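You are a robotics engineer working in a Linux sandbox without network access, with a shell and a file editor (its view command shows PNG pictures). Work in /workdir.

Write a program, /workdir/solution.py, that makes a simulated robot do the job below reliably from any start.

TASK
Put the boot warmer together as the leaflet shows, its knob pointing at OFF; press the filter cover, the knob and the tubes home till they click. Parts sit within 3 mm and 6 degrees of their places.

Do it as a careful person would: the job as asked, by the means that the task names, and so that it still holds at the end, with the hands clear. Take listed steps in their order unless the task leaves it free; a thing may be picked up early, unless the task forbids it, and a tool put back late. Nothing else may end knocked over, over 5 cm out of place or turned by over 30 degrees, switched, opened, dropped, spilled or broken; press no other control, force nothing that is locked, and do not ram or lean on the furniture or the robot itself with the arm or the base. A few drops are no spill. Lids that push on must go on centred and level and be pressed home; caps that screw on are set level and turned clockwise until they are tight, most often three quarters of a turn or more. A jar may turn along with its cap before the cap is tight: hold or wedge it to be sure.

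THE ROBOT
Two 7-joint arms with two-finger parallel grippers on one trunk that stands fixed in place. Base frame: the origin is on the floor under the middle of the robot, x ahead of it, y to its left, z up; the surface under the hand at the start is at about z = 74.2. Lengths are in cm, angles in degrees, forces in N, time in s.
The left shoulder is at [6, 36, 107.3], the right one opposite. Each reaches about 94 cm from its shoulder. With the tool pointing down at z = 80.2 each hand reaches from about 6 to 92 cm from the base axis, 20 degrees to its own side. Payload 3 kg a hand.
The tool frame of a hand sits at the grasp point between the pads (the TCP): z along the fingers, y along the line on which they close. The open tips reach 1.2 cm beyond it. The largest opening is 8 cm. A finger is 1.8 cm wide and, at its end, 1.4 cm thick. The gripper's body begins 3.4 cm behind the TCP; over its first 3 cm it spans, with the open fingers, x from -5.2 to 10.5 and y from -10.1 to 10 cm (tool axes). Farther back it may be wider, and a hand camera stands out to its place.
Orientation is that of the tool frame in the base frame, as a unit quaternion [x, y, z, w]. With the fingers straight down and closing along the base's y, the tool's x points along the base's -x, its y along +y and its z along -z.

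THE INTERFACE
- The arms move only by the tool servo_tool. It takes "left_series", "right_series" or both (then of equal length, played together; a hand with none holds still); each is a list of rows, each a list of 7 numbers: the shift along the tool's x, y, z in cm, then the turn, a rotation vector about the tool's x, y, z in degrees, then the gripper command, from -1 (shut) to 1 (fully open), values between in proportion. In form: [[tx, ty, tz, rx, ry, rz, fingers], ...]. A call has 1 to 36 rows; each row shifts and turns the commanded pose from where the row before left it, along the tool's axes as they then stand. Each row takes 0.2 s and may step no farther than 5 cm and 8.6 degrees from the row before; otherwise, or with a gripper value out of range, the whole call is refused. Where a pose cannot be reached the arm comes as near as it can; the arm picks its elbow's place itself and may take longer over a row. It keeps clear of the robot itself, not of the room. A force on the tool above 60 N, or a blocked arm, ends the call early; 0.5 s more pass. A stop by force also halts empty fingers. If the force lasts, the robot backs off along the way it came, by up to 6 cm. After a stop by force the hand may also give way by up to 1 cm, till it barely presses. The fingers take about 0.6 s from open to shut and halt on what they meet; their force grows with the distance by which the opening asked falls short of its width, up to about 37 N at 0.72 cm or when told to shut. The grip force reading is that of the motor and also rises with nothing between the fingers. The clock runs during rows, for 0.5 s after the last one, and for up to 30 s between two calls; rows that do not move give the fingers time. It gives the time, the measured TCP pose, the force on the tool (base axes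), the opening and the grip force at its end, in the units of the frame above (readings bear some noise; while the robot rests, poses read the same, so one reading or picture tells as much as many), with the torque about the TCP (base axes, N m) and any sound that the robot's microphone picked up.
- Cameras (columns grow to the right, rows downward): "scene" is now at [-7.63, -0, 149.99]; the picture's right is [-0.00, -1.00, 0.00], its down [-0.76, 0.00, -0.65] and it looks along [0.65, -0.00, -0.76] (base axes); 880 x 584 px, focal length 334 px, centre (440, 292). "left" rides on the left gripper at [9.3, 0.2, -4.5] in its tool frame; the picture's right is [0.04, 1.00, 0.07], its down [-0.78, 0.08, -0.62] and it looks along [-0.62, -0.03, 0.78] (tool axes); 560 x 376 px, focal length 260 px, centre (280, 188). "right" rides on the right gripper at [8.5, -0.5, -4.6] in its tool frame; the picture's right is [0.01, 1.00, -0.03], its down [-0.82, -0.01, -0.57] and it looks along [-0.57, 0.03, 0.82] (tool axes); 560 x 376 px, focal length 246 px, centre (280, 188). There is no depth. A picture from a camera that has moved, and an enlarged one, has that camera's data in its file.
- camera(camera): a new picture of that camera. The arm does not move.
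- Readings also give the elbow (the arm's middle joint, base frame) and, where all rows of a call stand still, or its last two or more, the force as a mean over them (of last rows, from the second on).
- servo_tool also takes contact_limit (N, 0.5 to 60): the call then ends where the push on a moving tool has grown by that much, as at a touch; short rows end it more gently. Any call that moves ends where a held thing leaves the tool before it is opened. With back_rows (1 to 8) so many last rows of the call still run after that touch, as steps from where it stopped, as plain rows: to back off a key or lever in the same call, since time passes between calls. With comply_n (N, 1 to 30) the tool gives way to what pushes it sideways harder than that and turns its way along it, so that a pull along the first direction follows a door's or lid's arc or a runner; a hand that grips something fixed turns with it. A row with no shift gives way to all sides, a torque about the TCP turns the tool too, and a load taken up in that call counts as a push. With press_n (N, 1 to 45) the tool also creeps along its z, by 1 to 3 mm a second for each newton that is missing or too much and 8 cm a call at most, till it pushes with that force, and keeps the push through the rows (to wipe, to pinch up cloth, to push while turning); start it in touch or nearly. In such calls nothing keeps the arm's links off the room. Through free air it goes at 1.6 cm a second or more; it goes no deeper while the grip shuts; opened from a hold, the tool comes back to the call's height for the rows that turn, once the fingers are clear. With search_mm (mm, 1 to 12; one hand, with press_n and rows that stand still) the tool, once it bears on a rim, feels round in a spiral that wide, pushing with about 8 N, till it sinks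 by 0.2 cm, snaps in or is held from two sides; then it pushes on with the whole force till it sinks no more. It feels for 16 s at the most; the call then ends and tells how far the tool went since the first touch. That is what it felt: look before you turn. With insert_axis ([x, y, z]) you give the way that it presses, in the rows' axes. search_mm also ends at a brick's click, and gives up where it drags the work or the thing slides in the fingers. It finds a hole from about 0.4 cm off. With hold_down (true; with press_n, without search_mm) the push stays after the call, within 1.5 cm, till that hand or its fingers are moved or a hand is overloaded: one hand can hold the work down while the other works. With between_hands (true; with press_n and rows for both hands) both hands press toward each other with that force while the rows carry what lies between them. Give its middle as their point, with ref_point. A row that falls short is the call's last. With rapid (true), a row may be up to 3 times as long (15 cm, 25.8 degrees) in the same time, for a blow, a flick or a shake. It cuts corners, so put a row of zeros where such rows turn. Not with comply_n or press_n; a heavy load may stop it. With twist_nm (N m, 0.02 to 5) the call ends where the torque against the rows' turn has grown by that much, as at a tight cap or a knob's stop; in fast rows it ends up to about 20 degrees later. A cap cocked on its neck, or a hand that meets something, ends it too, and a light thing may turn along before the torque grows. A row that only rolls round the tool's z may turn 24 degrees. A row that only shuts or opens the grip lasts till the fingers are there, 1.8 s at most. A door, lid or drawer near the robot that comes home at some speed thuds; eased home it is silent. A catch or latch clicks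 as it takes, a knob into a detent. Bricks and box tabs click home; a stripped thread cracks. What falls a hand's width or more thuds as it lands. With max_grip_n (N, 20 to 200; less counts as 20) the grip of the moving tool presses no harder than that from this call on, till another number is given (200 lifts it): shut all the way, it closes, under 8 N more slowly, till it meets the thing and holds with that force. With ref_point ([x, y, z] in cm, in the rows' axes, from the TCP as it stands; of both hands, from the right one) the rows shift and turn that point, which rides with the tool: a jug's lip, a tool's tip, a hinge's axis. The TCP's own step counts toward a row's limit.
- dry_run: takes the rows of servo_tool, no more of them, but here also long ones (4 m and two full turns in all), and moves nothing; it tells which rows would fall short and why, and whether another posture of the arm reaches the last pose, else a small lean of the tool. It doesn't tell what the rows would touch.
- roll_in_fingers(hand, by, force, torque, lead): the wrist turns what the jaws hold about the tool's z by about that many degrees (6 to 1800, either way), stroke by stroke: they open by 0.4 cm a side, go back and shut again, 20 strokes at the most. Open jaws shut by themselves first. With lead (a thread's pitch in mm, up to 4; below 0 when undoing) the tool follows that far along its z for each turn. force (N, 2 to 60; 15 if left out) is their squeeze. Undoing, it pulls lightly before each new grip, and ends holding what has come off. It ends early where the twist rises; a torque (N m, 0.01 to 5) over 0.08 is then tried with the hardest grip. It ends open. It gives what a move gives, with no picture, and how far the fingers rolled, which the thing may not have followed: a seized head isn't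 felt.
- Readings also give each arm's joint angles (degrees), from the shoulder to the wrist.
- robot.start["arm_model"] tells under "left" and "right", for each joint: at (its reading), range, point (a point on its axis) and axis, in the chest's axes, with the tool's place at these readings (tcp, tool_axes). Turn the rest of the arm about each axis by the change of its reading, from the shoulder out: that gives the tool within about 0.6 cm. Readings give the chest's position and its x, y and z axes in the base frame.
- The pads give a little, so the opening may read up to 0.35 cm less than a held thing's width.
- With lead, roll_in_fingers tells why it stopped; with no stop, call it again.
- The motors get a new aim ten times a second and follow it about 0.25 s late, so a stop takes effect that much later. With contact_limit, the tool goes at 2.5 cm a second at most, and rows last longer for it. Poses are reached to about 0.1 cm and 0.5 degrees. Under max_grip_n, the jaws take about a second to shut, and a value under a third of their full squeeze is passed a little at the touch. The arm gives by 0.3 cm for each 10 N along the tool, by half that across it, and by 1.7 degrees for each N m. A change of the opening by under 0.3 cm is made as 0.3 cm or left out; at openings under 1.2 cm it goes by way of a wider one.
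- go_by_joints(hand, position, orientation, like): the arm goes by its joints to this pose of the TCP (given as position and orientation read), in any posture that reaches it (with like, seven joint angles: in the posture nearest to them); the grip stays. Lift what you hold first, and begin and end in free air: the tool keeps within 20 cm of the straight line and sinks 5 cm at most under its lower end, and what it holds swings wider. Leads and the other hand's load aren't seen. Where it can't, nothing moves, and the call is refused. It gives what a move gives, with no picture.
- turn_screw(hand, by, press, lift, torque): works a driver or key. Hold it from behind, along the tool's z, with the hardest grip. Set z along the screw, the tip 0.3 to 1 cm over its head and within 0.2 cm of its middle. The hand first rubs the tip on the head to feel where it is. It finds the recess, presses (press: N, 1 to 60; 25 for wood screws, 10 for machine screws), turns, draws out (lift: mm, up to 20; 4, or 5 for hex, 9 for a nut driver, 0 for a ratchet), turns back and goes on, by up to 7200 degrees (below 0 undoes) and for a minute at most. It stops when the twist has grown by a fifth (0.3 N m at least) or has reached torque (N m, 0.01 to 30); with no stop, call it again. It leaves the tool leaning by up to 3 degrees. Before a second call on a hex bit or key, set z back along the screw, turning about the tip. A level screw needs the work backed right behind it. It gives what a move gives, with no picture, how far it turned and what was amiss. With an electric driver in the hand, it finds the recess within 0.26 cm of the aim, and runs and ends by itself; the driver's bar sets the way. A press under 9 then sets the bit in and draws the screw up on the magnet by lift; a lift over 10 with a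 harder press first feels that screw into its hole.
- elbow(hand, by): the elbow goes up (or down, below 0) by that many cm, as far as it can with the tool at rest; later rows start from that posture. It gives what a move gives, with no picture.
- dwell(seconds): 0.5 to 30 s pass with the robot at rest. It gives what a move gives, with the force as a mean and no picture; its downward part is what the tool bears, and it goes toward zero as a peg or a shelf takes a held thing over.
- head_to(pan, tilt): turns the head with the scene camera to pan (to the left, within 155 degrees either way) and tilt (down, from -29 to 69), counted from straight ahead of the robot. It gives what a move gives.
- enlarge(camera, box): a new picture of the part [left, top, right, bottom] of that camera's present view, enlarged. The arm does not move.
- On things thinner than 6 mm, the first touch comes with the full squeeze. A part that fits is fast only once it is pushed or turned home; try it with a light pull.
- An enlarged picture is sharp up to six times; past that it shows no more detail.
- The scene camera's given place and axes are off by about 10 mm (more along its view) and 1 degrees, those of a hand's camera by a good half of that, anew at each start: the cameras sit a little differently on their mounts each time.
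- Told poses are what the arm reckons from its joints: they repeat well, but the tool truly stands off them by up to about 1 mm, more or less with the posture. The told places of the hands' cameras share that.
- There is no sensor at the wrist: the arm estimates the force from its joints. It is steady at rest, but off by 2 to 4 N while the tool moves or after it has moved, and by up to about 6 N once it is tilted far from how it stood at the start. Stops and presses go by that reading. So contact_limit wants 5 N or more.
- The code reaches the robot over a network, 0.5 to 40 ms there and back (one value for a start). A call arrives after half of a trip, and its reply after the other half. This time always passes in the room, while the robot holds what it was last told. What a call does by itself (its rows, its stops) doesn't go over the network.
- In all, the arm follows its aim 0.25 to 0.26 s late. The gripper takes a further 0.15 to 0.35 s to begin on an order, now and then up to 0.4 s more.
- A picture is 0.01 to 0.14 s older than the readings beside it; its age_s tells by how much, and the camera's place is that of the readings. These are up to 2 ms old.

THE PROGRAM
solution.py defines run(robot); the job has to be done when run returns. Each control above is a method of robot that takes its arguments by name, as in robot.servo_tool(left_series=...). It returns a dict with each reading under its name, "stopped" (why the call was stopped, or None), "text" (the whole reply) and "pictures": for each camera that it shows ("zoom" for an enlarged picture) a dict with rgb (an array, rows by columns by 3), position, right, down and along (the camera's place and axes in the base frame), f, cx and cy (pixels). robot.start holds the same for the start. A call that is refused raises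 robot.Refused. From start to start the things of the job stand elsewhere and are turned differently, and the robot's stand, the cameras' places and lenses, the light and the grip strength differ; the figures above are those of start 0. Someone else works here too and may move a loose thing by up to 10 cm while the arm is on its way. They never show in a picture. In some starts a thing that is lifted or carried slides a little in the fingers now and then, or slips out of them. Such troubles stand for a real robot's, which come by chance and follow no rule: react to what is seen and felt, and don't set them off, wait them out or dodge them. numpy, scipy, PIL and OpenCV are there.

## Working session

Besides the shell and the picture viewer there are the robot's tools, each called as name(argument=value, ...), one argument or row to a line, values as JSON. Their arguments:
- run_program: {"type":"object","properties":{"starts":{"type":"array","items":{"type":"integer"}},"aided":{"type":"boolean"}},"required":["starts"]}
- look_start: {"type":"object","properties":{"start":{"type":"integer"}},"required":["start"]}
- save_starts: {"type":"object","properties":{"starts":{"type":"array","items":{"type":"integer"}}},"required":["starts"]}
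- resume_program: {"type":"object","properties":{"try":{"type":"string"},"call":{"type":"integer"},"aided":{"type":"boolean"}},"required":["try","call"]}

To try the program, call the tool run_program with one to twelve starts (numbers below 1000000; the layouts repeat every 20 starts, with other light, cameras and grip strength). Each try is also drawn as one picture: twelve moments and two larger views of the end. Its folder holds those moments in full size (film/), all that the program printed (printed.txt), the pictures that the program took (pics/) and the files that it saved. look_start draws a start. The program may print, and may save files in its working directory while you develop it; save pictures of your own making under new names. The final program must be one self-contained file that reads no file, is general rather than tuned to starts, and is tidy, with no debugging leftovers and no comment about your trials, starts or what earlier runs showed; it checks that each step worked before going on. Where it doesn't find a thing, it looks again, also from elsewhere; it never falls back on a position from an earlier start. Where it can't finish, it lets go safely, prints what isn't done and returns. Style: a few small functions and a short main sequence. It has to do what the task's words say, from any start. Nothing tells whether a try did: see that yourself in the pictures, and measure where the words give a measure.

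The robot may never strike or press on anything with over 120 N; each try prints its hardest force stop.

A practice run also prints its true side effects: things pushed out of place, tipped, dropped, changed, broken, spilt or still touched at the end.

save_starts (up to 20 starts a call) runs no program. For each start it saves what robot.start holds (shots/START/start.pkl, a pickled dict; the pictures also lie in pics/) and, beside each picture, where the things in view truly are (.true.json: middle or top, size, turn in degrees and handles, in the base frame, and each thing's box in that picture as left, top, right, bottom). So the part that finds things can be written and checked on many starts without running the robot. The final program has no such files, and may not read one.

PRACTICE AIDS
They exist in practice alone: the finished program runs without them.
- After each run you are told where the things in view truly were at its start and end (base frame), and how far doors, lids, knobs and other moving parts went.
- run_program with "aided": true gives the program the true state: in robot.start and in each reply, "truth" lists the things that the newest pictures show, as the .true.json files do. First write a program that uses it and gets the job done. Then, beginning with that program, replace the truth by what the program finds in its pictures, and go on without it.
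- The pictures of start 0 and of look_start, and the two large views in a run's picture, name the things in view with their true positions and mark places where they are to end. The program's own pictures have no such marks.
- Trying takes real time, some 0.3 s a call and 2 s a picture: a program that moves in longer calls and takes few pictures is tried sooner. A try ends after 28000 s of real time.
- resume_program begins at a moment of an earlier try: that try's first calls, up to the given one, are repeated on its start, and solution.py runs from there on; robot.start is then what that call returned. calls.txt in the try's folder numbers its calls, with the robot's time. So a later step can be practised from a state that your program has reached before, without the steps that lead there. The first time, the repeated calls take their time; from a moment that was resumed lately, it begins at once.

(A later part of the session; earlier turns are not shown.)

```bash
cd /workdir; cat src/d_view.py src/e_find.py
```

```text
# ---------------------------------------------------------------- pictures

def camera_pose(picture):
    pose = shift(*picture["position"])
    pose[:3, :3] = Rotation.from_matrix(np.c_[picture["right"], picture["down"], picture["along"]]).as_matrix()
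    return pose


def blurred(layer, width):
    return cv2.GaussianBlur(layer, (0, 0), width)


def edge_energy(tones):
    """Per pixel: the squared gradient as a vector of doubled angle, and its length."""
    dx, dy = (cv2.Sobel(tones, -1, *order, scale=1 / 8) for order in ((1, 0), (0, 1)))
    return np.dstack([(dx * dx - dy * dy).sum(axis=2), (2 * dx * dy).sum(axis=2), (dx * dx + dy * dy).sum(axis=2)])


def crisp_edges(rgb):
    """The layer of edge normals as doubled angles: of length 1 on a sharp edge, 0 on soft shadows and plain faces."""
    fine, coarse = (edge_energy(blurred(np.log(rgb + np.float32(40)), width)) for width in (1, 3))
    excess = np.maximum(np.sqrt(fine[..., 2:]) - np.sqrt(coarse[..., 2:]), 0) ** 2
    return unit(fine[..., :2]) * excess / (excess + 0.015 ** 2)


def doubled(normals):
    x, y = normals[..., 0], normals[..., 1]
    return np.stack([x * x - y * y, 2 * x * y], -1)


class View:
    """A picture with its camera, whose told pose is put right by `correction`."""

    def __init__(self, picture, correction=np.eye(4), table_tone=0):
        self.pose = camera_pose(picture) @ correction
        self.focal = picture["f"]
        self.centre = np.array([picture["cx"], picture["cy"]]) - 0.5
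        self.size = np.array(picture["rgb"].shape[1::-1])
        self.colours = blurred(picture["rgb"].astype(np.float32), 0.9) + 15
        self.tones = np.log(self.colours) - np.float32(table_tone)
        self.lightness, self.warmth = self.tones.mean(axis=2), self.tones[..., 0] - self.tones[..., 2]
        self.crisp = crisp_edges(picture["rgb"])
        self.open = np.pad(np.ones(self.size[::-1] - 6, np.float32), 3)

    def at(self, pose):
        view = copy.copy(self)
        view.pose = pose
        return view

    def vivid(self):
        """The view with its hues much stronger: a grey tube differs from the table in little else."""
        view = copy.copy(self)
        boost = blurred(self.warmth, 0.7).clip(-0.4, 0.4)[..., None] * np.float32([4, 0, -4])
        view.tones, view.colours = self.tones + boost, self.colours * np.exp(boost)
        view.crisp = crisp_edges(view.colours)
        return view

    def depth(self, points):
        return np.maximum((points - place_of(self.pose)) @ self.pose[:3, 2], 0.1)

    def project(self, points):
        across = (points - place_of(self.pose)) @ self.pose[:3, :2]
        return self.centre + self.focal * across / self.depth(points)[..., None]

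    def shows(self, points):
        return self.sample(self.project(points), self.open) > 0.5

    def sample(self, pixels, layer):
        if not pixels.size:
            return np.zeros(pixels.shape[:-1] + layer.shape[2:])
        grid = pixels.reshape(len(pixels), -1, 2).astype(np.float32)
        values = cv2.remap(layer, grid, None, cv2.INTER_LINEAR, borderMode=cv2.BORDER_REPLICATE)
        return values.reshape(pixels.shape[:-1] + layer.shape[2:])

    def tone_at(self, points):
        """The usual logarithmic colour at those of these points that show."""
        return np.median(self.sample(self.project(points[self.shows(points)]), np.log(self.colours)), axis=0)

    def past(self, bodies):
        """The view without what these convex bodies, each given by its corners, cover."""
        view = copy.copy(self)
        view.open = self.open.copy()
        for corners in bodies:
            if self.depth(corners).max() > 1:
                hull = cv2.convexHull(np.clip(self.project(corners), -3e4, 3e4).astype(np.int32))
                cv2.polylines(cv2.fillConvexPoly(view.open, hull, 0), [hull], True, 0, 5)
        return view

    def coloured(self, lightness, warmth):
        """The layer that is 1 where lightness and warmth lie in these ranges."""
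        return (cv2.inRange(self.lightness, *lightness) & cv2.inRange(self.warmth, *warmth) > 0).astype(np.float32)

    def grain(self, blur):
        """A layer like that of the crisp edges, but smeared out by so many pixels."""
        energy = blurred(edge_energy(blurred(self.tones, blur / 2)), blur) * blur ** 2
        return energy[..., :2] * self.open[..., None] / (energy[..., 2:] + 0.05 ** 2)


def sized(pose, scale):
    return pose @ np.diag([scale, scale, scale, 1.0])


def visible_edges(shape, pose, view):
    """The shape's edge points that the view shows, with their normals and lengths in the picture."""
    points, runs = shape.outline(apply(inverse(pose), place_of(view.pose)))
    along = view.project(apply(pose, points + runs / 2)) - view.project(apply(pose, points - runs / 2))
    keep = view.shows(apply(pose, points))
    return points[keep], unit(along[keep, ::-1] * [1, -1]), norm(along[keep])


def match_edges(shape, pose, view, reach):
    """Pair the shape's edge points with the picture's edges within `reach` cm of them."""
    points, normals, lengths = visible_edges(shape, pose, view)
    if not len(points):
        return points, normals, normals, lengths
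    pixels = view.project(apply(pose, points))
    per_cm = view.focal / view.depth(apply(pose, points))
    steps = np.linspace(-1, 1, 25)
    spans = np.maximum(reach * per_cm, 2.5)[:, None] * normals
    sideways = normals[:, ::-1] * [1, -1] * np.clip(lengths / 3, 1, 3)[:, None]
    grid = (pixels[:, None, None] + steps[:, None, None] * spans[:, None, None]
            + np.array([[-1], [0], [1]]) * sideways[:, None, None])
    gap = (normals * np.maximum(norm(spans) / 12, 1)[:, None])[:, None, None]
    outer, inner = (view.sample(grid + way, view.colours).mean(axis=2) for way in (gap, -gap))
    rise, contrast = norm(outer - inner), norm(np.log(outer / inner))[:, 1:-1]
    before, middle, after = rise[:, :-2], rise[:, 1:-1], rise[:, 2:]
    merit = ((middle >= before) & (middle > after)) * contrast / (contrast + 0.15) * np.exp(-1.5 * steps[1:-1] ** 2)
    best = np.arange(len(points)), merit.argmax(axis=1)
    vertex = (before - after)[best] / np.minimum(2 * (before + after - 2 * middle)[best], -1e-6)
    found = pixels + (steps[1:-1][best[1]] + np.clip(vertex, -1, 1) / 12)[:, None] * spans
    trust = (merit[best] > 0) * np.clip((contrast[best] - 0.02) / 0.1, 0, 1) * lengths / per_cm
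    return points, found, normals / per_cm[:, None], trust


def improved(x, model, matches, spread, tolerance):
    """The model's parameters after one robust step toward these matches."""
    def misses(x):
        return np.concatenate([np.sum((view.project(apply(pose, points)) - found) * normals, axis=1)
                               for (_, pose, view), (points, found, normals, _) in zip(model(x), matches)])

    free = np.flatnonzero(spread)
    changes, trust, miss = np.diag(spread)[free], np.concatenate([match[3] for match in matches]), misses(x)
    slopes = np.stack([(misses(x + 1e-3 * change) - miss) / 1e-3 for change in changes], 1)
    step = np.zeros(len(free))
    for _ in range(5):
        weights = trust / (tolerance ** 2 + (miss + slopes @ step) ** 2)
        step = -np.linalg.solve(slopes.T * weights @ slopes + np.eye(len(free)),
                                slopes.T @ (weights * miss) + x[free] / np.take(spread, free))
    return x + step @ changes


def fit_edges(model, spread, reaches):
    """The parameters, expected within `spread` of zero, for which the (shape, pose, view) triples
    that model(parameters) lists lie best on the pictures' edges."""
    x = np.zeros(len(spread))
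    for reach in reaches:
        x = improved(x, model, [match_edges(*triple, reach) for triple in model(x)], spread, 0.3 * reach)
    return x


# ---------------------------------------------------------------- finding things

ON_TABLE, ADRIFT, FROM_AFAR = (1, 1, 0, 0, 0, 10), (1, 1, 1, 3, 3, 5), (0, 1, 1, 3, 3, 5)
SURE, LIKELY = 0.5, 0.35
ENOUGH = {"felt": 0.6, "cover": 0.6, "knob": 0.62, "tube": 0.5, "cup": 0.7, "nozzle": 0.65}


def square(centre, radius, step):
    """A level grid of points about the centre."""
    count = max(1, round(2 * radius / step))
    line = (np.arange(count) - (count - 1) / 2) * step
    return centre + np.stack(np.meshgrid(line, line, 0, indexing="ij"), -1).reshape(-1, 3)


def refined(kind, pose, view, spread=ON_TABLE, reaches=(0.7, 0.5, 0.3, 0.2, 0.1)):
    """The pose near this one in which the part's edges lie best on the picture's."""
    return nudged(pose, fit_edges(lambda x: [(kind, nudged(pose, x), view)], spread, reaches))


def aimed(knob, pose, view):
    """The knob's pose turned so that its pointer lies on the red mark, and whether there is such a mark."""
    angles = np.radians(np.arange(0, 360, 2))
    rays = -np.c_[np.cos(angles), np.sin(angles), 0 * angles][:, None] * np.linspace(0.4, 1, 6)[:, None] * knob.scale
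    red = view.sample(view.project(apply(pose, rays + knob.middle)), view.warmth).mean(axis=1)
    red -= np.median(red)
    mark = np.maximum(red - red.max() / 2, 0) @ np.exp(1j * angles)
    return pose @ turn(z=np.angle(mark, deg=True)), red.max() > 0.08


def share_shown(kind, pose, view):
    return view.shows(apply(pose, kind.inner_points)).mean()


def edge_support(shape, pose, view):
    """From 0 to 1: how much of the shape's visible edges the picture bears out."""
    points, normals, lengths = visible_edges(shape, pose, view)
    if len(points) < 8:
        return 0.0
    pixels = view.project(apply(pose, points))
    slack = max(0.7, 0.05 * view.focal / view.depth(place_of(pose)))
    met = view.sample(pixels[:, None] + np.linspace(-slack, slack, 5)[:, None] * normals[:, None], view.crisp)
    return np.average(np.einsum("nkd,nd->nk", met, doubled(normals)).max(axis=1).clip(0), weights=lengths)


def support(kind, pose, view):
    """From 0 to 1: how well edges and colours bear out that the part is there, as far as the view shows it."""
    inner = apply(pose, kind.inner_points)
    inner = inner[view.shows(inner)]
    if len(inner) < 5:
        return 0.0
    colour = view.sample(view.project(inner), view.coloured(*COLOURS[kind.name])).mean()
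    return edge_support(kind, pose, view) * np.interp(colour, (0.6, 0.95) if kind.name == "felt" else (0, 0.7), (0, 1))


def share_bluer(kind, pose, view):
    """The share of the part's edges along which it is bluer than what shows beside it."""
    points, normals, lengths = visible_edges(kind, pose, view)
    pixels, gap = view.project(apply(pose, points)), 0.6 * normals * view.focal / view.depth(place_of(pose))
    own = np.median(view.sample(view.project(apply(pose, kind.inner_points)), view.warmth))
    beside = np.maximum(view.sample(pixels + gap, view.warmth), view.sample(pixels - gap, view.warmth))
    return lengths @ (beside > own + 0.015) / max(lengths.sum(), 1)


def settled(kind, pose, view, spread=ON_TABLE):
    """The support for the part near this pose, and its refined pose."""
    pose, doubt = refined(kind, pose, view, spread), 1.0
    if kind.name == "knob":
        pose = refined(kind, aimed(kind, pose, view)[0], view, spread, (0.3, 0.2, 0.1))
        pose, marked = aimed(kind, pose, view)
        doubt = 1.0 if marked or apply(inverse(pose), place_of(view.pose))[2] < 0 else 0.5
    return doubt * support(kind, pose, view), pose


def guesses(kind, rests, view, centre, radius, bodies=(), step=0.45):
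    """Rough scores and poses of the part within a level square about the centre, outside these bodies."""
    depth = norm(centre - place_of(view.pose))
    grain = view.grain(max(1.2, 0.38 * step * view.focal / depth))
    colour = view.coloured(*COLOURS[kind.name]) * view.open
    width = int(kind.size[1] * 1.4 * view.focal / depth) + 1
    promise = np.minimum(cv2.blur(colour, (width, width)) / 0.12, cv2.blur(norm(grain), (width, width)) / 0.06)
    tile = 2 * radius / np.ceil(2 * radius / (0.22 * depth))
    for middle, (rest, period) in itertools.product(square(centre, radius, tile), rests):
        offsets = square(np.zeros(3), tile / 2, step)
        spots = place_of(kind.resting(rest, middle)) + offsets
        offsets = offsets[(view.sample(view.project(spots), promise) > 1) & view.shows(spots) & (least_gaps(bodies, spots) > 0.5)]
        for yaw in np.arange(0, max(period, 1), 200 * step / kind.size.max()) if len(offsets) else []:
            pose = kind.resting(turn(z=yaw) @ rest, middle)
            score = shifted_scores(kind, pose, offsets, view, grain, colour)
            for best in np.argsort(-score)[:12]:
                yield score[best], shift(*offsets[best]) @ pose


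def shifted_scores(kind, pose, offsets, view, grain, colour):
    points, runs = kind.outline(apply(inverse(pose), place_of(view.pose)))
    along = view.project(apply(pose, points + runs / 2)) - view.project(apply(pose, points - runs / 2))
    lengths = np.cumsum(norm(along))
    chosen = np.searchsorted(lengths, np.linspace(0, lengths[-1], 56, endpoint=False))
    met = view.sample(view.project(apply(pose, points[chosen]) + offsets[:, None]), grain)
    inner = view.sample(view.project(apply(pose, kind.inner_points[:12]) + offsets[:, None]), colour)
    return -np.einsum("nkd,kd->n", met, doubled(unit(along[chosen]))) / 56 * np.minimum(inner.mean(axis=1) / 0.7, 1)


def likeliest(kind, scored_poses, count):
    """The best poses, leaving out those that only repeat a better one."""
    chosen = []
    for _, pose in sorted(scored_poses, key=lambda guess: -guess[0]):
        if all(distance(pose, other) > kind.size[1] / 2 or pose[2, :3] @ other[2, :3] < 0.9 for other in chosen):
            chosen.append(pose)
            if len(chosen) == count:
                break
    return chosen


def best_of(scored):
    return max(scored, key=lambda entry: entry[0], default=(0, None))


def find_base(view, centre, radius, scales):
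    """The support, pose and scale of the base about this point of the table."""
    found = [(0, None, None)]
    for kind in (Kind("base", scale) for scale in scales):
        for pose in likeliest(kind, guesses(kind, RESTS["base"], view, centre, radius, step=0.9), 1):
            for start in (pose, pose @ turn(z=180)):
                x = fit_edges(lambda x: [(kind, sized(nudged(start, x), 1 + x[6]), view)],
                              (*ON_TABLE, np.std(scales)), (1.2, 0.8, 0.5, 0.3, 0.2))
                found.append((support(kind, sized(nudged(start, x), 1 + x[6]), view), nudged(start, x),
                              kind.scale * (1 + x[6])))
    return best_of(found)


def followed(things, view, radius, yaws=(0,)):
    """The level motion, within this radius and by one of these yaws, after which the things lie best on the view."""
    offsets, pivot = square(np.zeros(3), radius, 0.3), shift(*place_of(things[0].pose))
    grain = view.grain(max(1.2, 0.2 * view.focal / view.depth(place_of(pivot))))
    colours = {thing.kind: view.coloured(*COLOURS[thing.kind.name]) for thing in things}
    found = []
    for motion in (pivot @ turn(z=yaw) @ inverse(pivot) for yaw in yaws):
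        scores = sum(shifted_scores(thing.kind, motion @ thing.pose, offsets, view, grain, colours[thing.kind])
                     * thing.kind.size.max() for thing in things)
        found.append((scores.max(), shift(*offsets[scores.argmax()]) @ motion))
    return best_of(found)[1]


def calibration(base, pose, views, middle_height=None):
    """From (camera, view) pairs that show the base: the least support, its pose and scale, the cameras' corrections."""
    cameras = sorted({camera for camera, _ in views})

    def corrections(x):
        return {camera: shift(*c[:3]) @ turn(*c[3:]) for camera, c in zip(cameras, x[7:].reshape(-1, 6))}

    def model(x):
        return [(base, sized(nudged(pose, x), 1 + x[6]), view.at(view.pose @ corrections(x)[camera]))
                for camera, view in views]

    spread = np.r_[2, 2, 1 if middle_height is None else 0, 0, 0, 3, 0.03,
                   np.repeat([1.0 if camera == "scene" else 0.5 for camera in cameras], 6)]
    x = np.zeros(len(spread))
    x[2] = 0 if middle_height is None else middle_height - pose[2, 3]
    for radius in (6, 2, 0.5):
        matches = [match_edges(base, refined(base, followed([Thing(base, there)], view, radius) @ there, view, ADRIFT), view, 0.1)
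                   for _, there, view in model(x)]
        for tolerance in (1, 0.3, 0.1):
            x = improved(x, model, matches, spread, tolerance)
    return min(support(*triple) for triple in model(x)), nudged(pose, x), base.scale * (1 + x[6]), corrections(x)


def foot_line(view, beyond):
    """The ends of the nearest long edge of paper that runs across the table beyond this point, or None."""
    across, ahead = np.meshgrid(np.arange(-60, 90.0), np.arange(7, 55, 0.2))
    paper = cv2.dilate(view.coloured((-0.2, 1.5), (-0.2, 0.3)), np.ones((12, 1)), anchor=(0, 11))
    edges = view.crisp * np.roll(paper, 4, axis=0)[..., None]
    found = []
    for yaw in np.arange(-20, 20, 0.5):
        points = apply(shift(*beyond) @ turn(z=yaw), np.dstack([ahead, across, 0 * ahead]))
        pixels = view.project(points)
        met = -np.sum(view.sample(pixels, edges) * doubled(unit(pixels[:, 1:2] - pixels[:, :1])), axis=2)
        total = np.cumsum(np.where(view.shows(points), np.maximum(met, 0) - 0.5, 0.001), axis=1)
        gain = total - np.minimum.accumulate(total, axis=1)
        for row in np.flatnonzero(gain.max(axis=1) > 9):
            last = gain[row].argmax()
            ends = points[row, [total[row, :last].argmin(), last]]
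            found.append((gain[row, last] - ends[:, 0].mean(), ends))
    return best_of(found)[1]


def clutter_discs(view, centre):
    """Middles and radii of discs that cover the rough things on the table about the centre."""
    count, step = 220, 0.5
    points = square(centre, count * step / 2, step).reshape(count, count, 3)
    pixels = view.project(points)
    energy = blurred(edge_energy(view.colours), 1.5)
    roughness = cv2.medianBlur((4 * np.sqrt(np.abs(energy[..., 2] - norm(energy[..., :2])))).astype(np.uint8), 15)
    rough = np.float32(roughness > 2.5 * np.median(roughness) + 2)
    foreign = view.shows(points) & (view.sample(pixels, view.coloured((-0.3, 0.6), (-0.2, 0.2))) < 0.5)
    radii = cv2.distanceTransform(cv2.medianBlur(foreign.astype(np.uint8), 5), cv2.DIST_L2, 5) * step
    radii = np.minimum(radii, 9) * view.sample(pixels, rough).round()
    while radii.max() > 1.8:
        middle, radius = points.reshape(-1, 3)[radii.argmax()], radii.max()
        radii[norm(points - middle) < 0.8 * radius] = 0
        yield middle, radius
```

```bash
cd /workdir; cat src/f_kin.py src/g_robot.py src/h_bench.py
```

```text
# ---------------------------------------------------------------- arm model

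class Kinematics:
    """Forward and inverse kinematics of one arm, for many postures at once."""

    def __init__(self, model, chest):
        self.zero = np.array(model["at"])
        self.low, self.high = np.transpose(model["range"]) + [[8, 8, 8, 27, 8, 8, 10], [-8, -8, -8, -8, -8, -8, -10]]
        self.points = apply(chest, model["point"])
        self.axes = unit(np.array(model["axis"])) @ chest[:3, :3].T
        self.tool = shift(*model["tcp"])
        self.tool[:3, :3] = Rotation.from_matrix(np.transpose(model["tool_axes"])).as_matrix()
        self.tool = chest @ self.tool
        self.shoulder = self.points[0]

    def forward(self, joints):
        """The tool's pose, and a point on each joint's axis and its direction."""
        angles = np.radians(joints - self.zero)[..., None, None]
        link = np.broadcast_to(np.eye(4), joints.shape[:-1] + (4, 4))
        points, axes = [], []
        for k, (point, axis) in enumerate(zip(self.points, self.axes)):
            points.append(link[..., :3, :3] @ point + link[..., :3, 3])
            axes.append(link[..., :3, :3] @ axis)
            twist = np.zeros((4, 4))
            twist[:3, :3], twist[:3, 3] = np.cross(np.eye(3), axis), np.cross(point, axis)
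            angle = angles[..., k, :, :]
            link = link @ (np.eye(4) + np.sin(angle) * twist + (1 - np.cos(angle)) * (twist @ twist))
        return link @ self.tool, np.stack(points, -2), np.stack(axes, -2)

    def bearing(self, points):
        offset = points - self.shoulder
        return np.degrees(np.arctan2(offset[..., 1], offset[..., 0]))

    def strain(self, joints):
        """A cost that grows as joints near the ends of their ranges."""
        return 3 * np.sum(((2 * joints - self.low - self.high) / (self.high - self.low)) ** 6, axis=-1)

    def solve(self, goals, near=None):
        """Joint angles for these tool poses, elbow up or near the given ones, and which of them reach."""
        goals = np.array(goals)
        joints = np.zeros((len(goals), 7)) + ([0, 15, 0, 100, 0, 65, 0] if near is None else near)
        if near is None:
            joints[:, 0] = self.bearing(goals[:, :3, 3]) * self.axes[0, 2]
        middle = (self.low[6] + self.high[6]) / 2
        freedom = np.array([0.5, 1, 0.3, 1, 1, 1, 2])
        for round_ in range(28):
            tool, points, axes = self.forward(joints)
            twist = Rotation.from_matrix(goals[:, :3, :3] @ tool[:, :3, :3].transpose(0, 2, 1)).as_rotvec()
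            error = np.c_[(goals - tool)[:, :3, 3] / 30, twist]
            if norm(error).max() < 2e-4:
                break
            slopes = np.dstack([np.cross(axes, tool[:, None, :3, 3] - points) / 30, axes]) * freedom[:, None]
            effort = np.linalg.solve(slopes.transpose(0, 2, 1) @ slopes + 2e-3 * np.eye(6), error[..., None])
            step = np.degrees(slopes @ effort)[..., 0]
            joints += freedom * step / np.maximum(np.abs(step).max(axis=1, keepdims=True) / 20, 1)
            if near is None and round_ < 12:
                joints[:, 6] = middle + wrap(joints[:, 6] - middle)
                joints[:, :6] = np.clip(joints, self.low, self.high)[:, :6]
            else:
                joints = np.clip(joints, self.low, self.high)
        return joints, norm(error) < 3e-3


OPEN, SLACK, RELEASE = 8.0, 1.6, 0.7


def hand_bodies(opening):
    """The corners, in the tool's frame, of the two fingers and of the palm."""
    finger = [(x, opening / 2 + y, z) for x in (-1.05, 1.05) for y, z in ((0, 1.2), (1.5, 1.2), (0, -3.5), (3.6, -3.5))]
    return np.array([finger, np.multiply(finger, (1, -1, 1)), list(itertools.product((-5, 2), (-10, 10), (-3.3, -4)))])


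def hand_spheres(opening):
    """Rows of x, y, z and radius in the tool's frame: spheres that cover the hand, with some room to spare."""
    finger = [(0.45, 0.95, 0.75, 0.45), (-0.45, 0.95, 0.75, 0.45), (0, 1.1, -0.6, 1.0), (0, 1.6, -2.2, 1.2)]
    return np.array([*[(x, side * (opening / 2 + y), z, radius) for x, y, z, radius in finger for side in (-1, 1)],
                     *itertools.product((-1.1, 1.1), np.linspace(-9.3, 9.3, 12), [-4.4], [1.3]),
                     *itertools.product([0], np.linspace(-7.7, 7.7, 7), [-7.9], [3.3]),
                     *itertools.product([-4.2], (-2, 0, 2), (-5.4, -7.3), [1.5]),
                     (9, 0, -6.2, 2.5), (6.5, 0, -7.7, 1.9), (4, 0, -9, 1.9), (0, -6.3, -13, 3.3), (0, 6.3, -13, 3.3),
                     *itertools.product([0], [0], (-12.5, -15.5, -18.5, -22), [5.1])])


def arm_spheres(kinematics, joints, on_tool):
    """The middles, for each posture, and the radii of spheres that cover the forearm and what rides on the tool."""
    tool, points, axes = kinematics.forward(joints)
    elbow, wrist, inward = points[:, 3], points[:, 5], axes[:, 5] * -np.sign(kinematics.shoulder[1])
    forearm = [wrist, wrist + 8 * inward, *[wrist + share * (elbow - wrist) for share in (0.2, 0.4, 0.6)]]
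    carried = on_tool[:, :3] @ tool[:, :3, :3].transpose(0, 2, 1) + tool[:, None, :3, 3]
    return np.hstack([carried, np.stack(forearm, 1)]), np.r_[on_tool[:, 3], 6.5, 6.5, 8, 8, 8]


# ---------------------------------------------------------------- the robot

class Trouble(Exception):
    """A step did not work; looking again and trying anew may help."""


def attempt(step, *arguments, **options):
    """Do a step; tell whether it went through, and print why if it did not."""
    try:
        step(*arguments, **options)
    except Trouble as trouble:
        print(f"Setback: {trouble}.")
        return False
    return True


class Link:
    """The connection to the robot, with its latest readings and a count of the clicks heard."""

    def __init__(self, robot):
        self.robot, self.readings, self.clicks = robot, dict(robot.start), 0

    def call(self, control, **arguments):
        try:
            reply = getattr(self.robot, control)(**arguments)
        except self.robot.Refused as why:
            raise Trouble(f"{control} was refused: {why}") from why
        self.readings.update(reply)
        self.clicks += bool(re.search("heard:.*(snap|click)", reply["text"]))
        return reply


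class Camera:
    """The scene camera, or the one that rides on an arm."""

    def __init__(self, link, name, arm=None):
        self.link, self.name, self.arm = link, name, arm
        self.whole = View(link.call("camera", camera=name)["pictures"][name])
        self.mount = inverse(self.carrier()) @ self.whole.pose
        self.correction, self.table_tone = np.eye(4), 0

    def carrier(self):
        return self.arm.pose if self.arm else np.eye(4)

    def picture(self, points):
        """A picture, enlarged as far as these points stay in it."""
        size = self.whole.size
        pixels = np.clip(self.whole.at(self.carrier() @ self.mount @ self.correction).project(points), 0, size)
        half = size * max(np.max(np.ptp(pixels, axis=0) / size), 1 / 6) / 2
        middle = np.clip((pixels.min(axis=0) + pixels.max(axis=0)) / 2, half, size - half)
        box = [int(round(value)) for value in np.r_[middle - half, middle + half]]
        return self.link.call("enlarge", camera=self.name, box=box)["pictures"]["zoom"]

    def look(self, points):
        view = View(self.picture(points), self.correction, self.table_tone)
        return view.past(apply(self.arm.pose, hand_bodies(self.arm.width))) if self.arm else view


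class Arm:
    """One arm with its gripper and camera. `load` is the part that it holds, `hold` that part's pose in the tool's frame."""

    def __init__(self, link, hand):
        self.link, self.hand = link, hand
        chest = shift(*link.readings["chest position"])
        chest[:3, :3] = np.transpose(link.readings["chest axes"])
        self.kinematics = Kinematics(link.readings["arm_model"][hand], chest)
        side = np.sign(self.kinematics.shoulder[1])
        self.parking = shift(*self.kinematics.shoulder + [30, 16 * side, 7]) @ pointing_down(20 * side)
        self.opening, self.load, self.hold = OPEN, None, None
        self.camera = Camera(link, hand, self)

    @property
    def pose(self):
        pose = shift(*self.link.readings[f"{self.hand}_position"])
        pose[:3, :3] = Rotation.from_quat(self.link.readings[f"{self.hand}_orientation"]).as_matrix()
        return pose

    @property
    def joints(self):
        return np.array(self.link.readings[f"{self.hand}_joint angles"])

    @property
    def width(self):
        return self.link.readings[f"{self.hand}_grip_width"]

    def servo(self, steps, **options):
        """Play these rows with the present opening; tell why they were stopped, if they were."""
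        rows = [[*map(float, step), 2 * float(self.opening) / OPEN - 1] for step in steps]
        for first in range(0, len(rows), 36):
            series = {f"{self.hand}_series": rows[first:first + 36]}
            stopped = self.link.call("servo_tool", **series, **options)["stopped"]
            if self.load and ("left the tool" in (stopped or "") or self.width < 1):
                part, self.load = self.load, None
                self.grip(self.opening)
                self.load = part if self.width > self.opening + 1 else None
                raise Trouble(f"the {part.kind.name} slipped")
            if stopped:
                return stopped
        return None

    def follow(self, poses, step=3.5, **options):
        steps = []
        for start, end in zip([self.pose, *poses], poses):
            twist = turn_between(start, end)
            count = int(max(distance(start, end) / step, norm(twist) / 8)) + 1
            way = (place_of(end) - place_of(start)) / count
            steps += [np.r_[way @ (start @ turn(*twist * k / count))[:3, :3], twist / count] for k in range(count)]
        return self.servo(steps, **options)

    def is_at(self, goal, within):
        return distance(self.pose, goal) < within and norm(turn_between(self.pose, goal)) < 6 * within

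    def move(self, goal):
        """Go straight to the goal, and put right what is left of the way."""
        for _ in range(3):
            if not self.is_at(goal, 0.25) and self.follow([goal], step=1.5):
                break
        if not self.is_at(goal, 0.4):
            raise Trouble(f"the {self.hand} arm did not get to its goal")

    def feel(self, goal, step=0.3, force=6):
        """Go slowly toward the goal; tell whether a touch ended the move."""
        return bool(self.follow([goal], step, contact_limit=force))

    def press(self, force, **options):
        """Push straight down."""
        self.servo(np.zeros((12, 6)), press_n=force, insert_axis=(-self.pose[2, :3]).tolist(), **options)

    def grip(self, opening, **options):
        self.opening = min(opening, OPEN)
        self.servo(np.zeros((2, 6)), **options)

    def let_go(self):
        self.load = None
        self.grip(self.width + RELEASE)

    def go_by_joints(self, joints):
        goal = self.kinematics.forward(joints)[0]
        self.link.call("go_by_joints", hand=self.hand, position=place_of(goal).tolist(), like=joints.tolist(),
                       orientation=Rotation.from_matrix(goal[:3, :3]).as_quat().tolist())


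# ---------------------------------------------------------------- what stands on the table

class Body(namedtuple("Body", "pose half round")):
    """A box or an upright cylinder to keep clear of."""

    def gaps(self, points):
        local = np.abs((points - place_of(self.pose)) @ self.pose[:3, :3])
        if self.round:
            local[..., 0], local[..., 1] = np.hypot(local[..., 0], local[..., 1]), -np.inf
        return norm(np.maximum(local - self.half, 0)) + np.minimum((local - self.half).max(axis=-1), 0)

    def grown(self, margin):
        return self._replace(half=self.half + margin)

    @property
    def corners(self):
        return apply(self.pose, list(itertools.product(*[(-half, half) for half in self.half])))


class Thing:
    """The base or a part. A fitted part has a seat; a loose one is stale if it has to be looked for anew."""

    def __init__(self, kind, pose, seat=None):
        self.kind, self.pose, self.seat = kind, pose, seat
        self.stale, self.clicked, self.presses, self.checked = False, False, 0, False

    @property
    def upright(self):
        return abs(self.pose[2, 2]) > 0.7

    @property
    def buckles(self):
        """Whether it would buckle in a firm grip from above."""
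        return self.kind.name == "felt" and self.upright

    @property
    def body(self):
        return Body(self.pose, self.kind.size / 2, self.kind.round)

    @property
    def corners(self):
        return apply(self.pose, self.kind.corners)

    @property
    def foot(self):
        return np.r_[place_of(self.pose)[:2], self.corners[:, 2].min()]


class Bench:
    """The robot's arms and cameras, and all that is known of the table."""

    def __init__(self, robot):
        self.link = Link(robot)
        self.arms = [Arm(self.link, hand) for hand in HANDS]
        self.scene = Camera(self.link, "scene")
        self.kinds, self.base, self.parts = {}, None, []
        self.leaflets, self.clutter, self.footing = [], [], []
        self.refuted, self.doubts, self.setbacks = [], [], 0

    def set_base(self, pose, scale):
        self.kinds = {name: Kind(name, scale) for name in SOLIDS}
        self.base, self.parts = Thing(self.kinds["base"], pose), []

    def base_motion(self, view, rough=np.eye(4), spread=ON_TABLE):
        """The support for the base in this view, and the motion that it has made, which is about the rough one."""
        view = view.past(apply(rough, part.corners) for part in self.fitted)
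        score, pose = settled(self.base.kind, rough @ self.base.pose, view, spread)
        return score, pose @ inverse(self.base.pose)

    def move_base(self, motion):
        for thing in [self.base] + self.fitted:
            thing.pose = motion @ thing.pose

    def on_base(self, spot, height):
        return self.base.pose @ shift(*np.r_[spot, height] * self.base.kind.scale - self.base.kind.middle)

    def seat_pose(self, seat):
        return self.on_base(seat.spot, seat.floor) @ shift(*self.kinds[seat.name].middle)

    def slide(self, seat):
        """How far above its seat a part is let go: the frame stops the fingertips, and the tube stops the palm."""
        depth = (seat.rim - seat.floor) * self.base.kind.scale
        return depth - {"felt": 0.35, "cup": 4.4}.get(seat.name, depth)

    def depth(self, seat):
        """How far below the seat's rim the hand takes the part."""
        return (seat.rim - seat.floor) * self.base.kind.scale - self.slide(seat)

    def carrier(self, seat):
        """The fitted tube or the base on which the seat is."""
        return next((part for part in self.fitted if part.seat[:2] == ("tube", seat.spot) and part.seat != seat), self.base)

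    def supposing(self, gone=None, *added, filled=()):
        """The bench as it would be without one part, with these others, and with these seats filled."""
        bench = copy.copy(self)
        bench.parts = [part for part in self.parts if part is not gone]
        bench.parts += [Thing(self.kinds[seat.name], self.seat_pose(seat), seat)
                        for seat in self.open_seats() if seat in filled] + list(added)
        return bench

    @property
    def centre(self):
        """The point of the table under the base."""
        return place_of(self.on_base((0, 0), 0))

    @property
    def fitted(self):
        return [part for part in self.parts if part.seat]

    def loose(self, *names):
        return [part for part in self.parts if not part.seat and (part.kind.name in names or not names)]

    def is_on_table(self, part):
        return bool(part.foot[2] < self.centre[2] + 0.5)

    def open_seats(self):
        return [seat for seat in SEATS if all(part.seat != seat for part in self.parts)]

    def next_seats(self):
        """The open seats of the leaflet's next step."""
        return [seat for seat in self.open_seats() if seat.name == self.open_seats()[0].name]

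    def progress(self):
        return sum(part.checked for part in self.fitted)

    def missing(self, name):
        held = [arm.load for arm in self.arms if arm.load]
        return sum(seat.name == name for seat in SEATS) - sum(part.kind.name == name for part in self.parts + held)

    def base_bodies(self):
        scale = self.base.kind.scale
        return [Body(self.on_base((0, 0), DECK / 2), np.r_[self.base.kind.size[:2], DECK * scale] / 2, False),
                *[Body(self.on_base(socket, DECK), np.array([2.08, 2.08, SOCKET_TOP - DECK]) * scale, True)
                  for socket in SOCKETS]]

    def bodies(self, *left_out):
        """The things on the table whose shape is known."""
        return self.base_bodies() + self.leaflets + [part.body for part in self.parts if part not in left_out]

    def obstacles(self, *left_out):
        table = Body(shift(*self.centre - 5 * UP), np.array([200, 200, 5]), False)
        return [table, *self.clutter, *self.bodies(*left_out)]

    def note_footing(self):
        """Note the places that are known to be on the table: where the kit stands, and in front of the leaflets."""
        self.footing += [*self.base.body.corners, *[place_of(part.pose) for part in self.parts]]
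        for leaflet in self.leaflets:
            foot = leaflet.corners[[0, 2]]
            self.footing += [*foot, foot.mean(axis=0) - 25 * leaflet.pose[:3, 0]]

    def has_footing(self, point):
        hull = cv2.convexHull(np.float32(self.footing)[:, :2].copy())
        return cv2.pointPolygonTest(hull, tuple(map(float, point[:2])), False) >= 0

    def unhidden(self, view, pose, *left_out):
        """The view without the things that stand in front of this pose."""
        eye, height = place_of(view.pose), pose[2, 3] - self.centre[2]
        things = [part for part in self.parts if part not in left_out] + self.base_bodies() * bool(height < DECK)
        nearer = [thing for thing in things
                  if norm((place_of(thing.pose) - eye)[:2]) < norm((place_of(pose) - eye)[:2]) - 0.5]
        return view.past(thing.corners for thing in nearer + self.leaflets * bool(height < 2.5))


def least_gaps(bodies, points):
    """For each point, how far it is from the nearest of these bodies."""
    middle = points.reshape(-1, 3).mean(axis=0)
    reach = norm(points - middle).max() + 12
    return np.min([np.full(points.shape[:-1], 12.0)] + [body.gaps(points) for body in bodies if body.gaps(middle) < reach], axis=0)
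```

```bash
cd /workdir; cat src/i_plan.py src/j_survey.py
```

```text
# ---------------------------------------------------------------- planning

HOVER, ALOFT = 6.5, 14
Station = namedtuple("Station", "cost arm tool joints")
Target = namedtuple("Target", "goals obstacles hover seat")
Transfer = namedtuple("Transfer", "cost part width pick target")


def robot_bodies(arm):
    """What the arm has to keep clear of on the robot: its own foot and the other arm, parked."""
    shoulder, mirror = arm.kinematics.shoulder, [1, -1, 1]
    return [Body(shift(*shoulder - 25 * UP), np.array([13, 13, 25]), True),
            Body(shift(*shoulder * mirror), np.array([15, 15, 45]), True),
            Body(shift(*place_of(arm.parking) * mirror + 15 * UP), np.array([14, 14, 19]), True)]


def clearances(arm, obstacles, joints, on_tool, offsets=(0,)):
    """For each posture and each sphere on the arm: its least gap to anything while it is shifted by these offsets."""
    middles, radii = arm_spheres(arm.kinematics, joints, on_tool)
    return np.min([least_gaps(obstacles + robot_bodies(arm), middles + offset) for offset in offsets], axis=0) - radii


def stations(arm, obstacles, tools, opening, ways=(HOVER * UP,)):
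    """For each tool pose: what it costs the arm to work there and along these ways from there, and its posture."""
    _, first, back = np.unique(np.round(tools, 2).reshape(-1, 16) + 0.0, axis=0, return_index=True, return_inverse=True)
    goals = np.array(tools)[first]
    joints, reached = arm.kinematics.solve(goals)
    for way in ways:
        reached &= arm.kinematics.solve(shift(*way) @ goals, joints)[1]
    offsets = np.vstack([subdivided([0 * way, way], step=2.5) for way in ways])
    gaps = clearances(arm, obstacles, joints, hand_spheres(opening), offsets)
    lean = np.arccos(np.clip(-goals[:, 2, 2], -1, 1))
    cost = (2 * lean + 3 * lean ** 2 + 0.3 * np.sum(np.maximum(1.5 - gaps, 0) ** 2, axis=1)
            + arm.kinematics.strain(joints) + np.where(reached & (gaps.min(axis=1) > 0.1), 0, np.inf))
    return [Station(cost[k], arm, tool, joints[k]) for tool, k in zip(tools, back.ravel())]


def workable(options):
    return sorted((option for option in options if option.cost < np.inf), key=lambda option: option.cost)


def cheapest(options):
    return next(iter(workable(options)), None)


def heading_of(part):
    """The yaw of a lying part's axis, or of an upright part's length."""
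    return yaw_of(part.pose if part.upright else part.pose @ turn(y=90))


def grasps(part, cramped):
    """The tool poses that can take the part, under the width that it has between the fingers.
    Those for a cramped place grip higher up and lean in more ways."""
    kind, axes = part.kind, part.pose[:3, :3]
    height, middle = kind.half_extent(axes[2]), shift(*place_of(part.pose)) @ turn(z=heading_of(part))
    if part.buckles:
        return {kind.size[1]: [middle @ turn(z=yaw) @ shift(0.35, 0, kind.middle[2] + 0.3) @ pointing_down(0, pitch)
                               for yaw in (0, 180) for pitch in np.arange(-30, 31, 7.5)]}
    tips = max(0.35 - height, height - 3.7) if part.upright else max(height - 4, -1.1)
    tips += cramped * (0.8 if kind.name == "cover" else 0.5)
    yaws = range(0, 360, 15 if kind.round and part.upright else 90)
    rolls = (-14, -7, 0, 7, 14) if cramped and kind.name == "tube" and not part.upright else (0,)
    found = {}
    for yaw, pitch, roll in itertools.product(yaws, np.arange(-30, 46, 7.5 if cramped else 15), rolls):
        frame = middle @ turn(z=yaw) @ turn(x=roll)
        length, width = (2 * kind.half_extent(axis @ axes) for axis in frame[:3, :2].T)
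        level = tips + (np.abs(turn(y=pitch)[2, :3]) @ [0.9, 0, 1.2] if part.upright else 1.2)
        ends = [0] if part.upright or length < 6.4 else [np.sign(pitch)] if abs(pitch) > 15 else [-1, 0, 1]
        if width < OPEN - 1:
            found.setdefault(round(width, 1), []).extend(
                frame @ shift(end * (length / 2 - 2.2), 0, level) @ pointing_down(0, pitch) for end in ends)
    return found


def picks(bench, part, tiers=(False, True)):
    """The part's widths, each with stations from which one arm can take it across that width."""
    for cramped, arm in itertools.product(tiers, bench.arms):
        for width, tools in grasps(part, cramped).items():
            if found := workable(stations(arm, bench.obstacles(part), tools, min(width + SLACK, OPEN))):
                yield width, found


def seat_target(bench, seat):
    goals = raised(bench.seat_pose(seat), bench.slide(seat)) @ bench.kinds[seat.name].symmetries()
    beneath = [part for part in bench.fitted if part.seat.spot == seat.spot]
    return Target(goals, bench.obstacles(*beneath), bench.depth(seat) + 4.5, seat)


def table_target(bench, part, height=0):
    return Target(raised(part.pose, height) @ part.kind.symmetries(), bench.obstacles(), HOVER, None)


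def placings(arm, holds, width, target):
    """For each way to hold a part, the best station that brings it to the target, or None."""
    tools = target.goals @ inverse(np.array(holds))[:, None]
    owners, columns = np.nonzero(tools[..., 2, 2] < 0.1)
    if not len(owners):
        return [None] * len(holds)
    found = stations(arm, target.obstacles, tools[owners, columns], width + RELEASE, (target.hover * UP,))
    return [cheapest(found[k] for k in np.flatnonzero(owners == owner)) for owner in range(len(holds))]


def transfer(bench, part, targets):
    """The best way to bring the part to one of the targets, or None. After setbacks, other ways get a chance."""
    options, chance = [], np.random.default_rng(bench.setbacks)
    for cramped in (False, True):
        for (width, found), target in itertools.product(picks(bench, part, [cramped]), targets):
            ends = placings(found[0].arm, [inverse(pick.tool) @ part.pose for pick in found], width, target)
            extras = 5 * cramped + 5 * max(bench.setbacks - 1, 0) * chance.random(len(found))
            options += [Transfer(pick.cost + end.cost + extra, part, width, pick, target)
                        for pick, end, extra in zip(found, ends, extras) if end]
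        if options and cheapest(options).cost < 12:
            break
    return cheapest(options)


def route(arm, obstacles, joints):
    """The postures along the lowest way to these joint angles that keeps clear of the obstacles."""
    on_tool = hand_spheres(arm.width)
    if arm.load:
        on_tool = np.vstack([on_tool, np.insert(apply(arm.hold, arm.load.kind.inner_points), 3, 0.5, axis=1)])
    lifted = []
    for end in (arm.joints, joints):
        pose = arm.kinematics.forward(end)[0]
        back = unit((arm.kinematics.shoulder - place_of(pose)) * [1, 1, 0])
        lifts = [shift(*up * UP + inward * back) @ pose for up, inward in ((6, 0), (13, 0), (22, 0), (14, 9), (28, 14))]
        lifted.append([end, *arm.kinematics.solve(lifts, end)[0]])
    options = []
    for i, j in sorted(itertools.product(range(6), repeat=2), key=sum):
        path = subdivided([arm.joints, lifted[0][i], lifted[1][j], joints], [2, 2, 1.5, 1.5, 1, 1, 1], 6)
        gaps = clearances(arm, obstacles, path, on_tool).min(axis=1)
        gone = np.cumsum(np.r_[0, norm(np.diff(path, axis=0))])
        wanted = np.minimum(np.minimum(gaps[0] + 0.05 * gone, gaps[-1] + 0.05 * (gone[-1] - gone)) - 0.3, 3)
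        options.append(((gaps - wanted).min(), path))
        if options[-1][0] > 0:
            break
    return best_of(options)[1]


def travel(station, obstacles, height=0):
    """Bring the arm to the station, or to this height above it, in a posture in which it can work there."""
    arm, goal = station.arm, raised(station.tool, height)
    (joints, joints_aloft), _ = arm.kinematics.solve([goal, raised(goal, ALOFT)], station.joints)
    path = route(arm, obstacles, joints)
    if arm.follow([*arm.kinematics.forward(path[1:-1])[0], goal]):
        raise Trouble(f"the {arm.hand} arm was stopped on its way")
    working, reached = arm.kinematics.solve([station.tool], arm.joints)
    if not (arm.is_at(goal, 3) and reached[0] and clearances(arm, obstacles, working, np.zeros((0, 4))).min() > -1):
        arm.follow([raised(arm.pose, ALOFT)])
        arm.go_by_joints(joints_aloft)
    arm.move(goal)


def park(arm, obstacles):
    """Take the arm up and aside, out of the scene camera's view, elbow and all."""
    if not arm.is_at(arm.parking, 1):
        (joints,), _ = arm.kinematics.solve([arm.parking])
        travel(Station(0, arm, arm.parking, joints), obstacles)
        if np.abs(arm.joints - joints).max() > 30:
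            attempt(arm.go_by_joints, joints)


def go_to(bench, station, height=0, opening=None, obstacles=None):
    """Park the other arm, set the fingers and travel to the station."""
    obstacles = obstacles or bench.obstacles()
    for arm in bench.arms:
        if arm is not station.arm:
            park(arm, obstacles)
    if opening:
        station.arm.opening = min(opening, OPEN)
    travel(station, obstacles, height)


def viewpoints(arm, obstacles, point, ranges, asides=(0,)):
    """The stations from which the arm's camera has the point at these ranges, so far aside in its picture."""
    tools = []
    for yaw, pitch, away, aside in itertools.product(range(0, 360, 30), (-25, 0, 35), ranges, asides):
        sight = apply(arm.camera.mount, away * unit(np.array([aside, -0.1, 1])))
        tools.append(shift(*point) @ pointing_down(yaw, pitch) @ shift(*-sight))
    return workable(stations(arm, obstacles, tools, OPEN, ways=(-2 * UP,)))


# ---------------------------------------------------------------- looking round

WORK_RADIUS, TALLEST_PART, FINGERTIPS = 45, 17, 1.2
TRUNK = Body(np.eye(4), np.array([19, 25, 150]), False)


def ball(centre, radius):
    return centre + radius * unit(np.array(list(itertools.product((-1, 0, 1), repeat=3))))


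def slab(point, height):
    """A body that covers the whole table up to this height above the point."""
    return Body(shift(*point), np.array([200, 200, height]), False)


def work_area(centre):
    return square(centre + [0, 5, 0], WORK_RADIUS, 5) * [0.7, 1, 1] + centre * [0.3, 0, 0]


def see_leaflets(bench, view):
    """Note the leaflets as boards that lean back from their foot lines."""
    bench.leaflets = []
    view = view.past(thing.corners for thing in [bench.base] + bench.parts)
    while len(bench.leaflets) < 3 and (ends := foot_line(view, bench.centre)) is not None:
        x, y, _ = ends[1] - ends[0]
        foot = shift(*ends.mean(axis=0)) @ turn(z=np.degrees(np.arctan2(-x, y)))
        half = np.array([12, max(np.hypot(x, y) / 2 + 1, 20), 15.5])
        bench.leaflets.append(Body(foot @ turn(y=18) @ shift(half[0], 0, half[2]), half, False))
        view = view.past([bench.leaflets[-1].grown(2).corners])


def see_clutter(bench, view):
    view = view.past(thing.corners for thing in [bench.base] + bench.parts + bench.leaflets)
    bench.clutter = [Body(shift(*middle), np.array([radius, radius, 2 + radius]), True)
                     for middle, radius in clutter_discs(view, bench.centre)]


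def finds(bench, kind, rests, view, centre, radius):
    """Such parts, resting like this, at the places that nothing else takes up, with their scores."""
    taken = bench.bodies() + [leaflet.grown([0, 20, 0]) for leaflet in bench.leaflets] + [TRUNK]
    view = kind.clearest(view)
    unexplained = view.past(part.corners for part in bench.loose())
    rough = guesses(kind, rests[kind.name], view, centre, radius, taken)
    for pose in likeliest(kind, rough, 24 if kind.name == "tube" else 10):
        clear_view = bench.unhidden(unexplained, pose)
        score, pose = settled(kind, pose, clear_view)
        score *= min(1, share_shown(kind, pose, clear_view) / (0.6 if rests is RESTS else 1))
        score *= 0.8 ** sum(other.kind is kind and distance(other.pose, pose) < 1 for other in bench.refuted)
        if kind.name == "tube":
            score *= np.interp(share_bluer(kind, pose, clear_view), (0.45, 0.75), (0.7, 1))
        if np.percentile(least_gaps(bench.bodies(), apply(pose, kind.inner_points)), 20) > 0:
            yield score, Thing(kind, pose)


def add_parts(bench, view, centre, radius):
    """Search the view for the parts that are not accounted for: the easiest to see and the usual rests first."""
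    for rests, name in itertools.product((RESTS, ODD_RESTS), ("cover", "cup", "nozzle", "knob", "tube", "felt")):
        while bench.missing(name):
            score, part = best_of(finds(bench, bench.kinds[name], rests, view, centre, radius))
            if score < ENOUGH[name]:
                break
            bench.parts.append(part)


def still_there(bench, part, view):
    kind, view = part.kind, bench.unhidden(part.kind.clearest(view), part.pose, part)
    return (share_shown(kind, part.pose, view) < 0.6
            or support(kind, refined(kind, part.pose, view, reaches=(0.4, 0.3, 0.2)), view) > LIKELY)


def sighted(bench, seat):
    """The support for a part in or on this seat, and its pose, as the scene camera shows it."""
    placed = Thing(bench.kinds[seat.name], bench.seat_pose(seat))
    view = bench.scene.look(placed.body.grown(3).corners)
    view = bench.unhidden(view, placed.pose).past([bench.carrier(seat).corners] * (seat.name == "cup"))
    return best_of(settled(placed.kind, raised(placed.pose, height), view, FROM_AFAR) for height in (0, 0.7, 1.5, 2.3))


def track_base(bench, view):
    """Follow the base, in case it has been moved."""
    score, motion = bench.base_motion(view)
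    if score < 0.75:
        rough = followed([bench.base] + bench.fitted, view, 13, range(-40, 41, 5))
        score, motion = best_of([(score, motion), bench.base_motion(view, rough)])
    if score < SURE:
        raise Trouble("the base is not to be seen")
    if norm(apply(motion, bench.base.corners) - bench.base.corners).max() > 0.15:
        bench.move_base(motion)
        bench.move_base(bench.base_motion(bench.scene.look(bench.base.corners))[1])


def look_round(bench):
    """Clear the scene camera's view and bring what is known of the table up to date."""
    for arm in bench.arms:
        park(arm, bench.obstacles())
    view = bench.scene.look(work_area(bench.centre))
    track_base(bench, view)
    bench.parts = bench.fitted + [part for part in bench.loose() if not part.stale and still_there(bench, part, view)]
    for seat in bench.next_seats():
        if bench.missing(seat.name) and sighted(bench, seat)[0] > SURE:
            bench.parts.append(Thing(bench.kinds[seat.name], bench.seat_pose(seat), seat))
    if not bench.fitted:
        see_leaflets(bench, view)
    add_parts(bench, view, bench.centre, WORK_RADIUS)
    if not bench.fitted:
        see_leaflets(bench, view)
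    see_clutter(bench, view)


def look_down(bench, point):
    """Search for missing parts about this point, with a hand's camera that looks down on it."""
    obstacles = bench.obstacles() + [slab(bench.centre, TALLEST_PART)]
    station = cheapest(option._replace(cost=option.cost + 30 * (option.tool @ arm.camera.mount)[2, 2])
                       for arm in bench.arms if not arm.load for option in viewpoints(arm, obstacles, point, (34, 45)))
    if station:
        go_to(bench, station, obstacles=obstacles)
        view = station.arm.camera.look(ball(point, 22))
        if point[2] > bench.centre[2] + 1:
            add_parts(bench, view, point, 12)
        add_parts(bench, view, np.r_[point[:2], bench.centre[2]], 33)


def look_from_above(bench, *names):
    """Search on the base and round it for such parts as the scene camera does not show."""
    for offset in (UP * DECK * bench.base.kind.scale, (8, 16, 0), (8, -16, 0), (-15, 22, 0), (-15, -22, 0), (5, 40, 0)):
        if any(map(bench.missing, names)):
            look_down(bench, bench.centre + offset)


def base_views(bench, arm, count=5):
    """Pictures of the base that the arm's camera takes from stations as unlike each other as can be."""
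    middle, outline = place_of(bench.base.pose), bench.base.body.grown([3, 3, 0]).corners
    obstacles = [slab(bench.centre, TALLEST_PART), *[leaflet.grown(4) for leaflet in bench.leaflets]]
    options = viewpoints(arm, obstacles, middle, (27, 38, 52), (-0.55, 0, 0.55))
    options = options[:max(20, len(options) * 2 // 3)]
    traits = np.array([np.r_[option.tool[:3, 0], option.tool[:3, 2], apply(inverse(option.tool), middle) / 25] for option in options])
    chosen = [0]
    while len(chosen) < count:
        chosen.append(norm(traits[:, None] - traits[chosen]).min(axis=1).argmax())
    pictures = []
    for station in sorted((options[k] for k in chosen), key=lambda option: option.joints[6]):
        if attempt(go_to, bench, station, obstacles=obstacles):
            pictures.append(arm.camera.picture(outline))
    if len(pictures) < 3:
        raise Trouble(f"the {arm.hand} camera got too few views of the base")
    park(arm, obstacles)
    table = square(bench.centre, 20, 1)
    arm.camera.table_tone = np.median([View(picture).past([outline]).tone_at(table) for picture in pictures], axis=0)
    return [View(picture, table_tone=arm.camera.table_tone) for picture in pictures]


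def calibrate(bench, views, deck_height=None):
    """Settle the base's pose, the kit's size and the cameras' corrections."""
    base = bench.base
    middle_height = deck_height and deck_height - DECK * base.kind.scale + base.kind.middle[2]
    score, pose, scale, corrections = calibration(base.kind, base.pose, views, middle_height)
    if score < LIKELY:
        raise Trouble("the pictures of the base do not agree")
    bench.set_base(pose, scale)
    for camera in [bench.scene] + [arm.camera for arm in bench.arms]:
        camera.correction = corrections[camera.name]


def touched_deck_height(bench):
    """The height of the base's top by a light touch, or None if no hand gets there."""
    spot = raised(bench.on_base((0, 1), DECK), FINGERTIPS + 0.5)
    tools = [spot @ pointing_down(yaw) for yaw in range(0, 360, 15)]
    station = cheapest(option for arm in bench.arms for option in stations(arm, bench.obstacles(), tools, 1.3))
    if not station:
        return None
    arm = station.arm
    go_to(bench, station, HOVER, opening=1.3)
    arm.move(raised(station.tool, 0.7))
    touched = arm.feel(raised(station.tool, -1.7), step=0.15)
    height = arm.pose[2, 3] - FINGERTIPS
    arm.move(raised(station.tool, HOVER))
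    park(arm, bench.obstacles())
    return height if touched and abs(height + FINGERTIPS + 0.5 - spot[2, 3]) < 0.8 else None


def get_bearings(bench):
    """Find the base, calibrate the cameras on it, and find the parts."""
    centre = np.array([60, 0, ROUGH_TABLE_HEIGHT])
    for arm in bench.arms:
        park(arm, [slab(centre, TALLEST_PART)])
    picture = bench.scene.picture(work_area(centre))
    bench.scene.table_tone = View(picture).tone_at(square(centre + [5, 15, 0], 20, 1))
    view = View(picture, table_tone=bench.scene.table_tone)
    score, pose, scale = find_base(view, centre, WORK_RADIUS, USUAL_SCALE * np.array([0.93, 1, 1.07]))
    if score < LIKELY:
        raise Trouble("the base is not to be seen")
    bench.set_base(pose, scale)
    see_leaflets(bench, view)
    views = [(arm.hand, view) for arm in bench.arms for view in base_views(bench, arm)]
    views.append(("scene", View(bench.scene.picture(bench.base.corners), table_tone=bench.scene.table_tone)))
    calibrate(bench, views)
    look_round(bench)
    calibrate(bench, views, touched_deck_height(bench))
    look_round(bench)
    look_from_above(bench, *bench.kinds)
    look_round(bench)
    bench.note_footing()
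```

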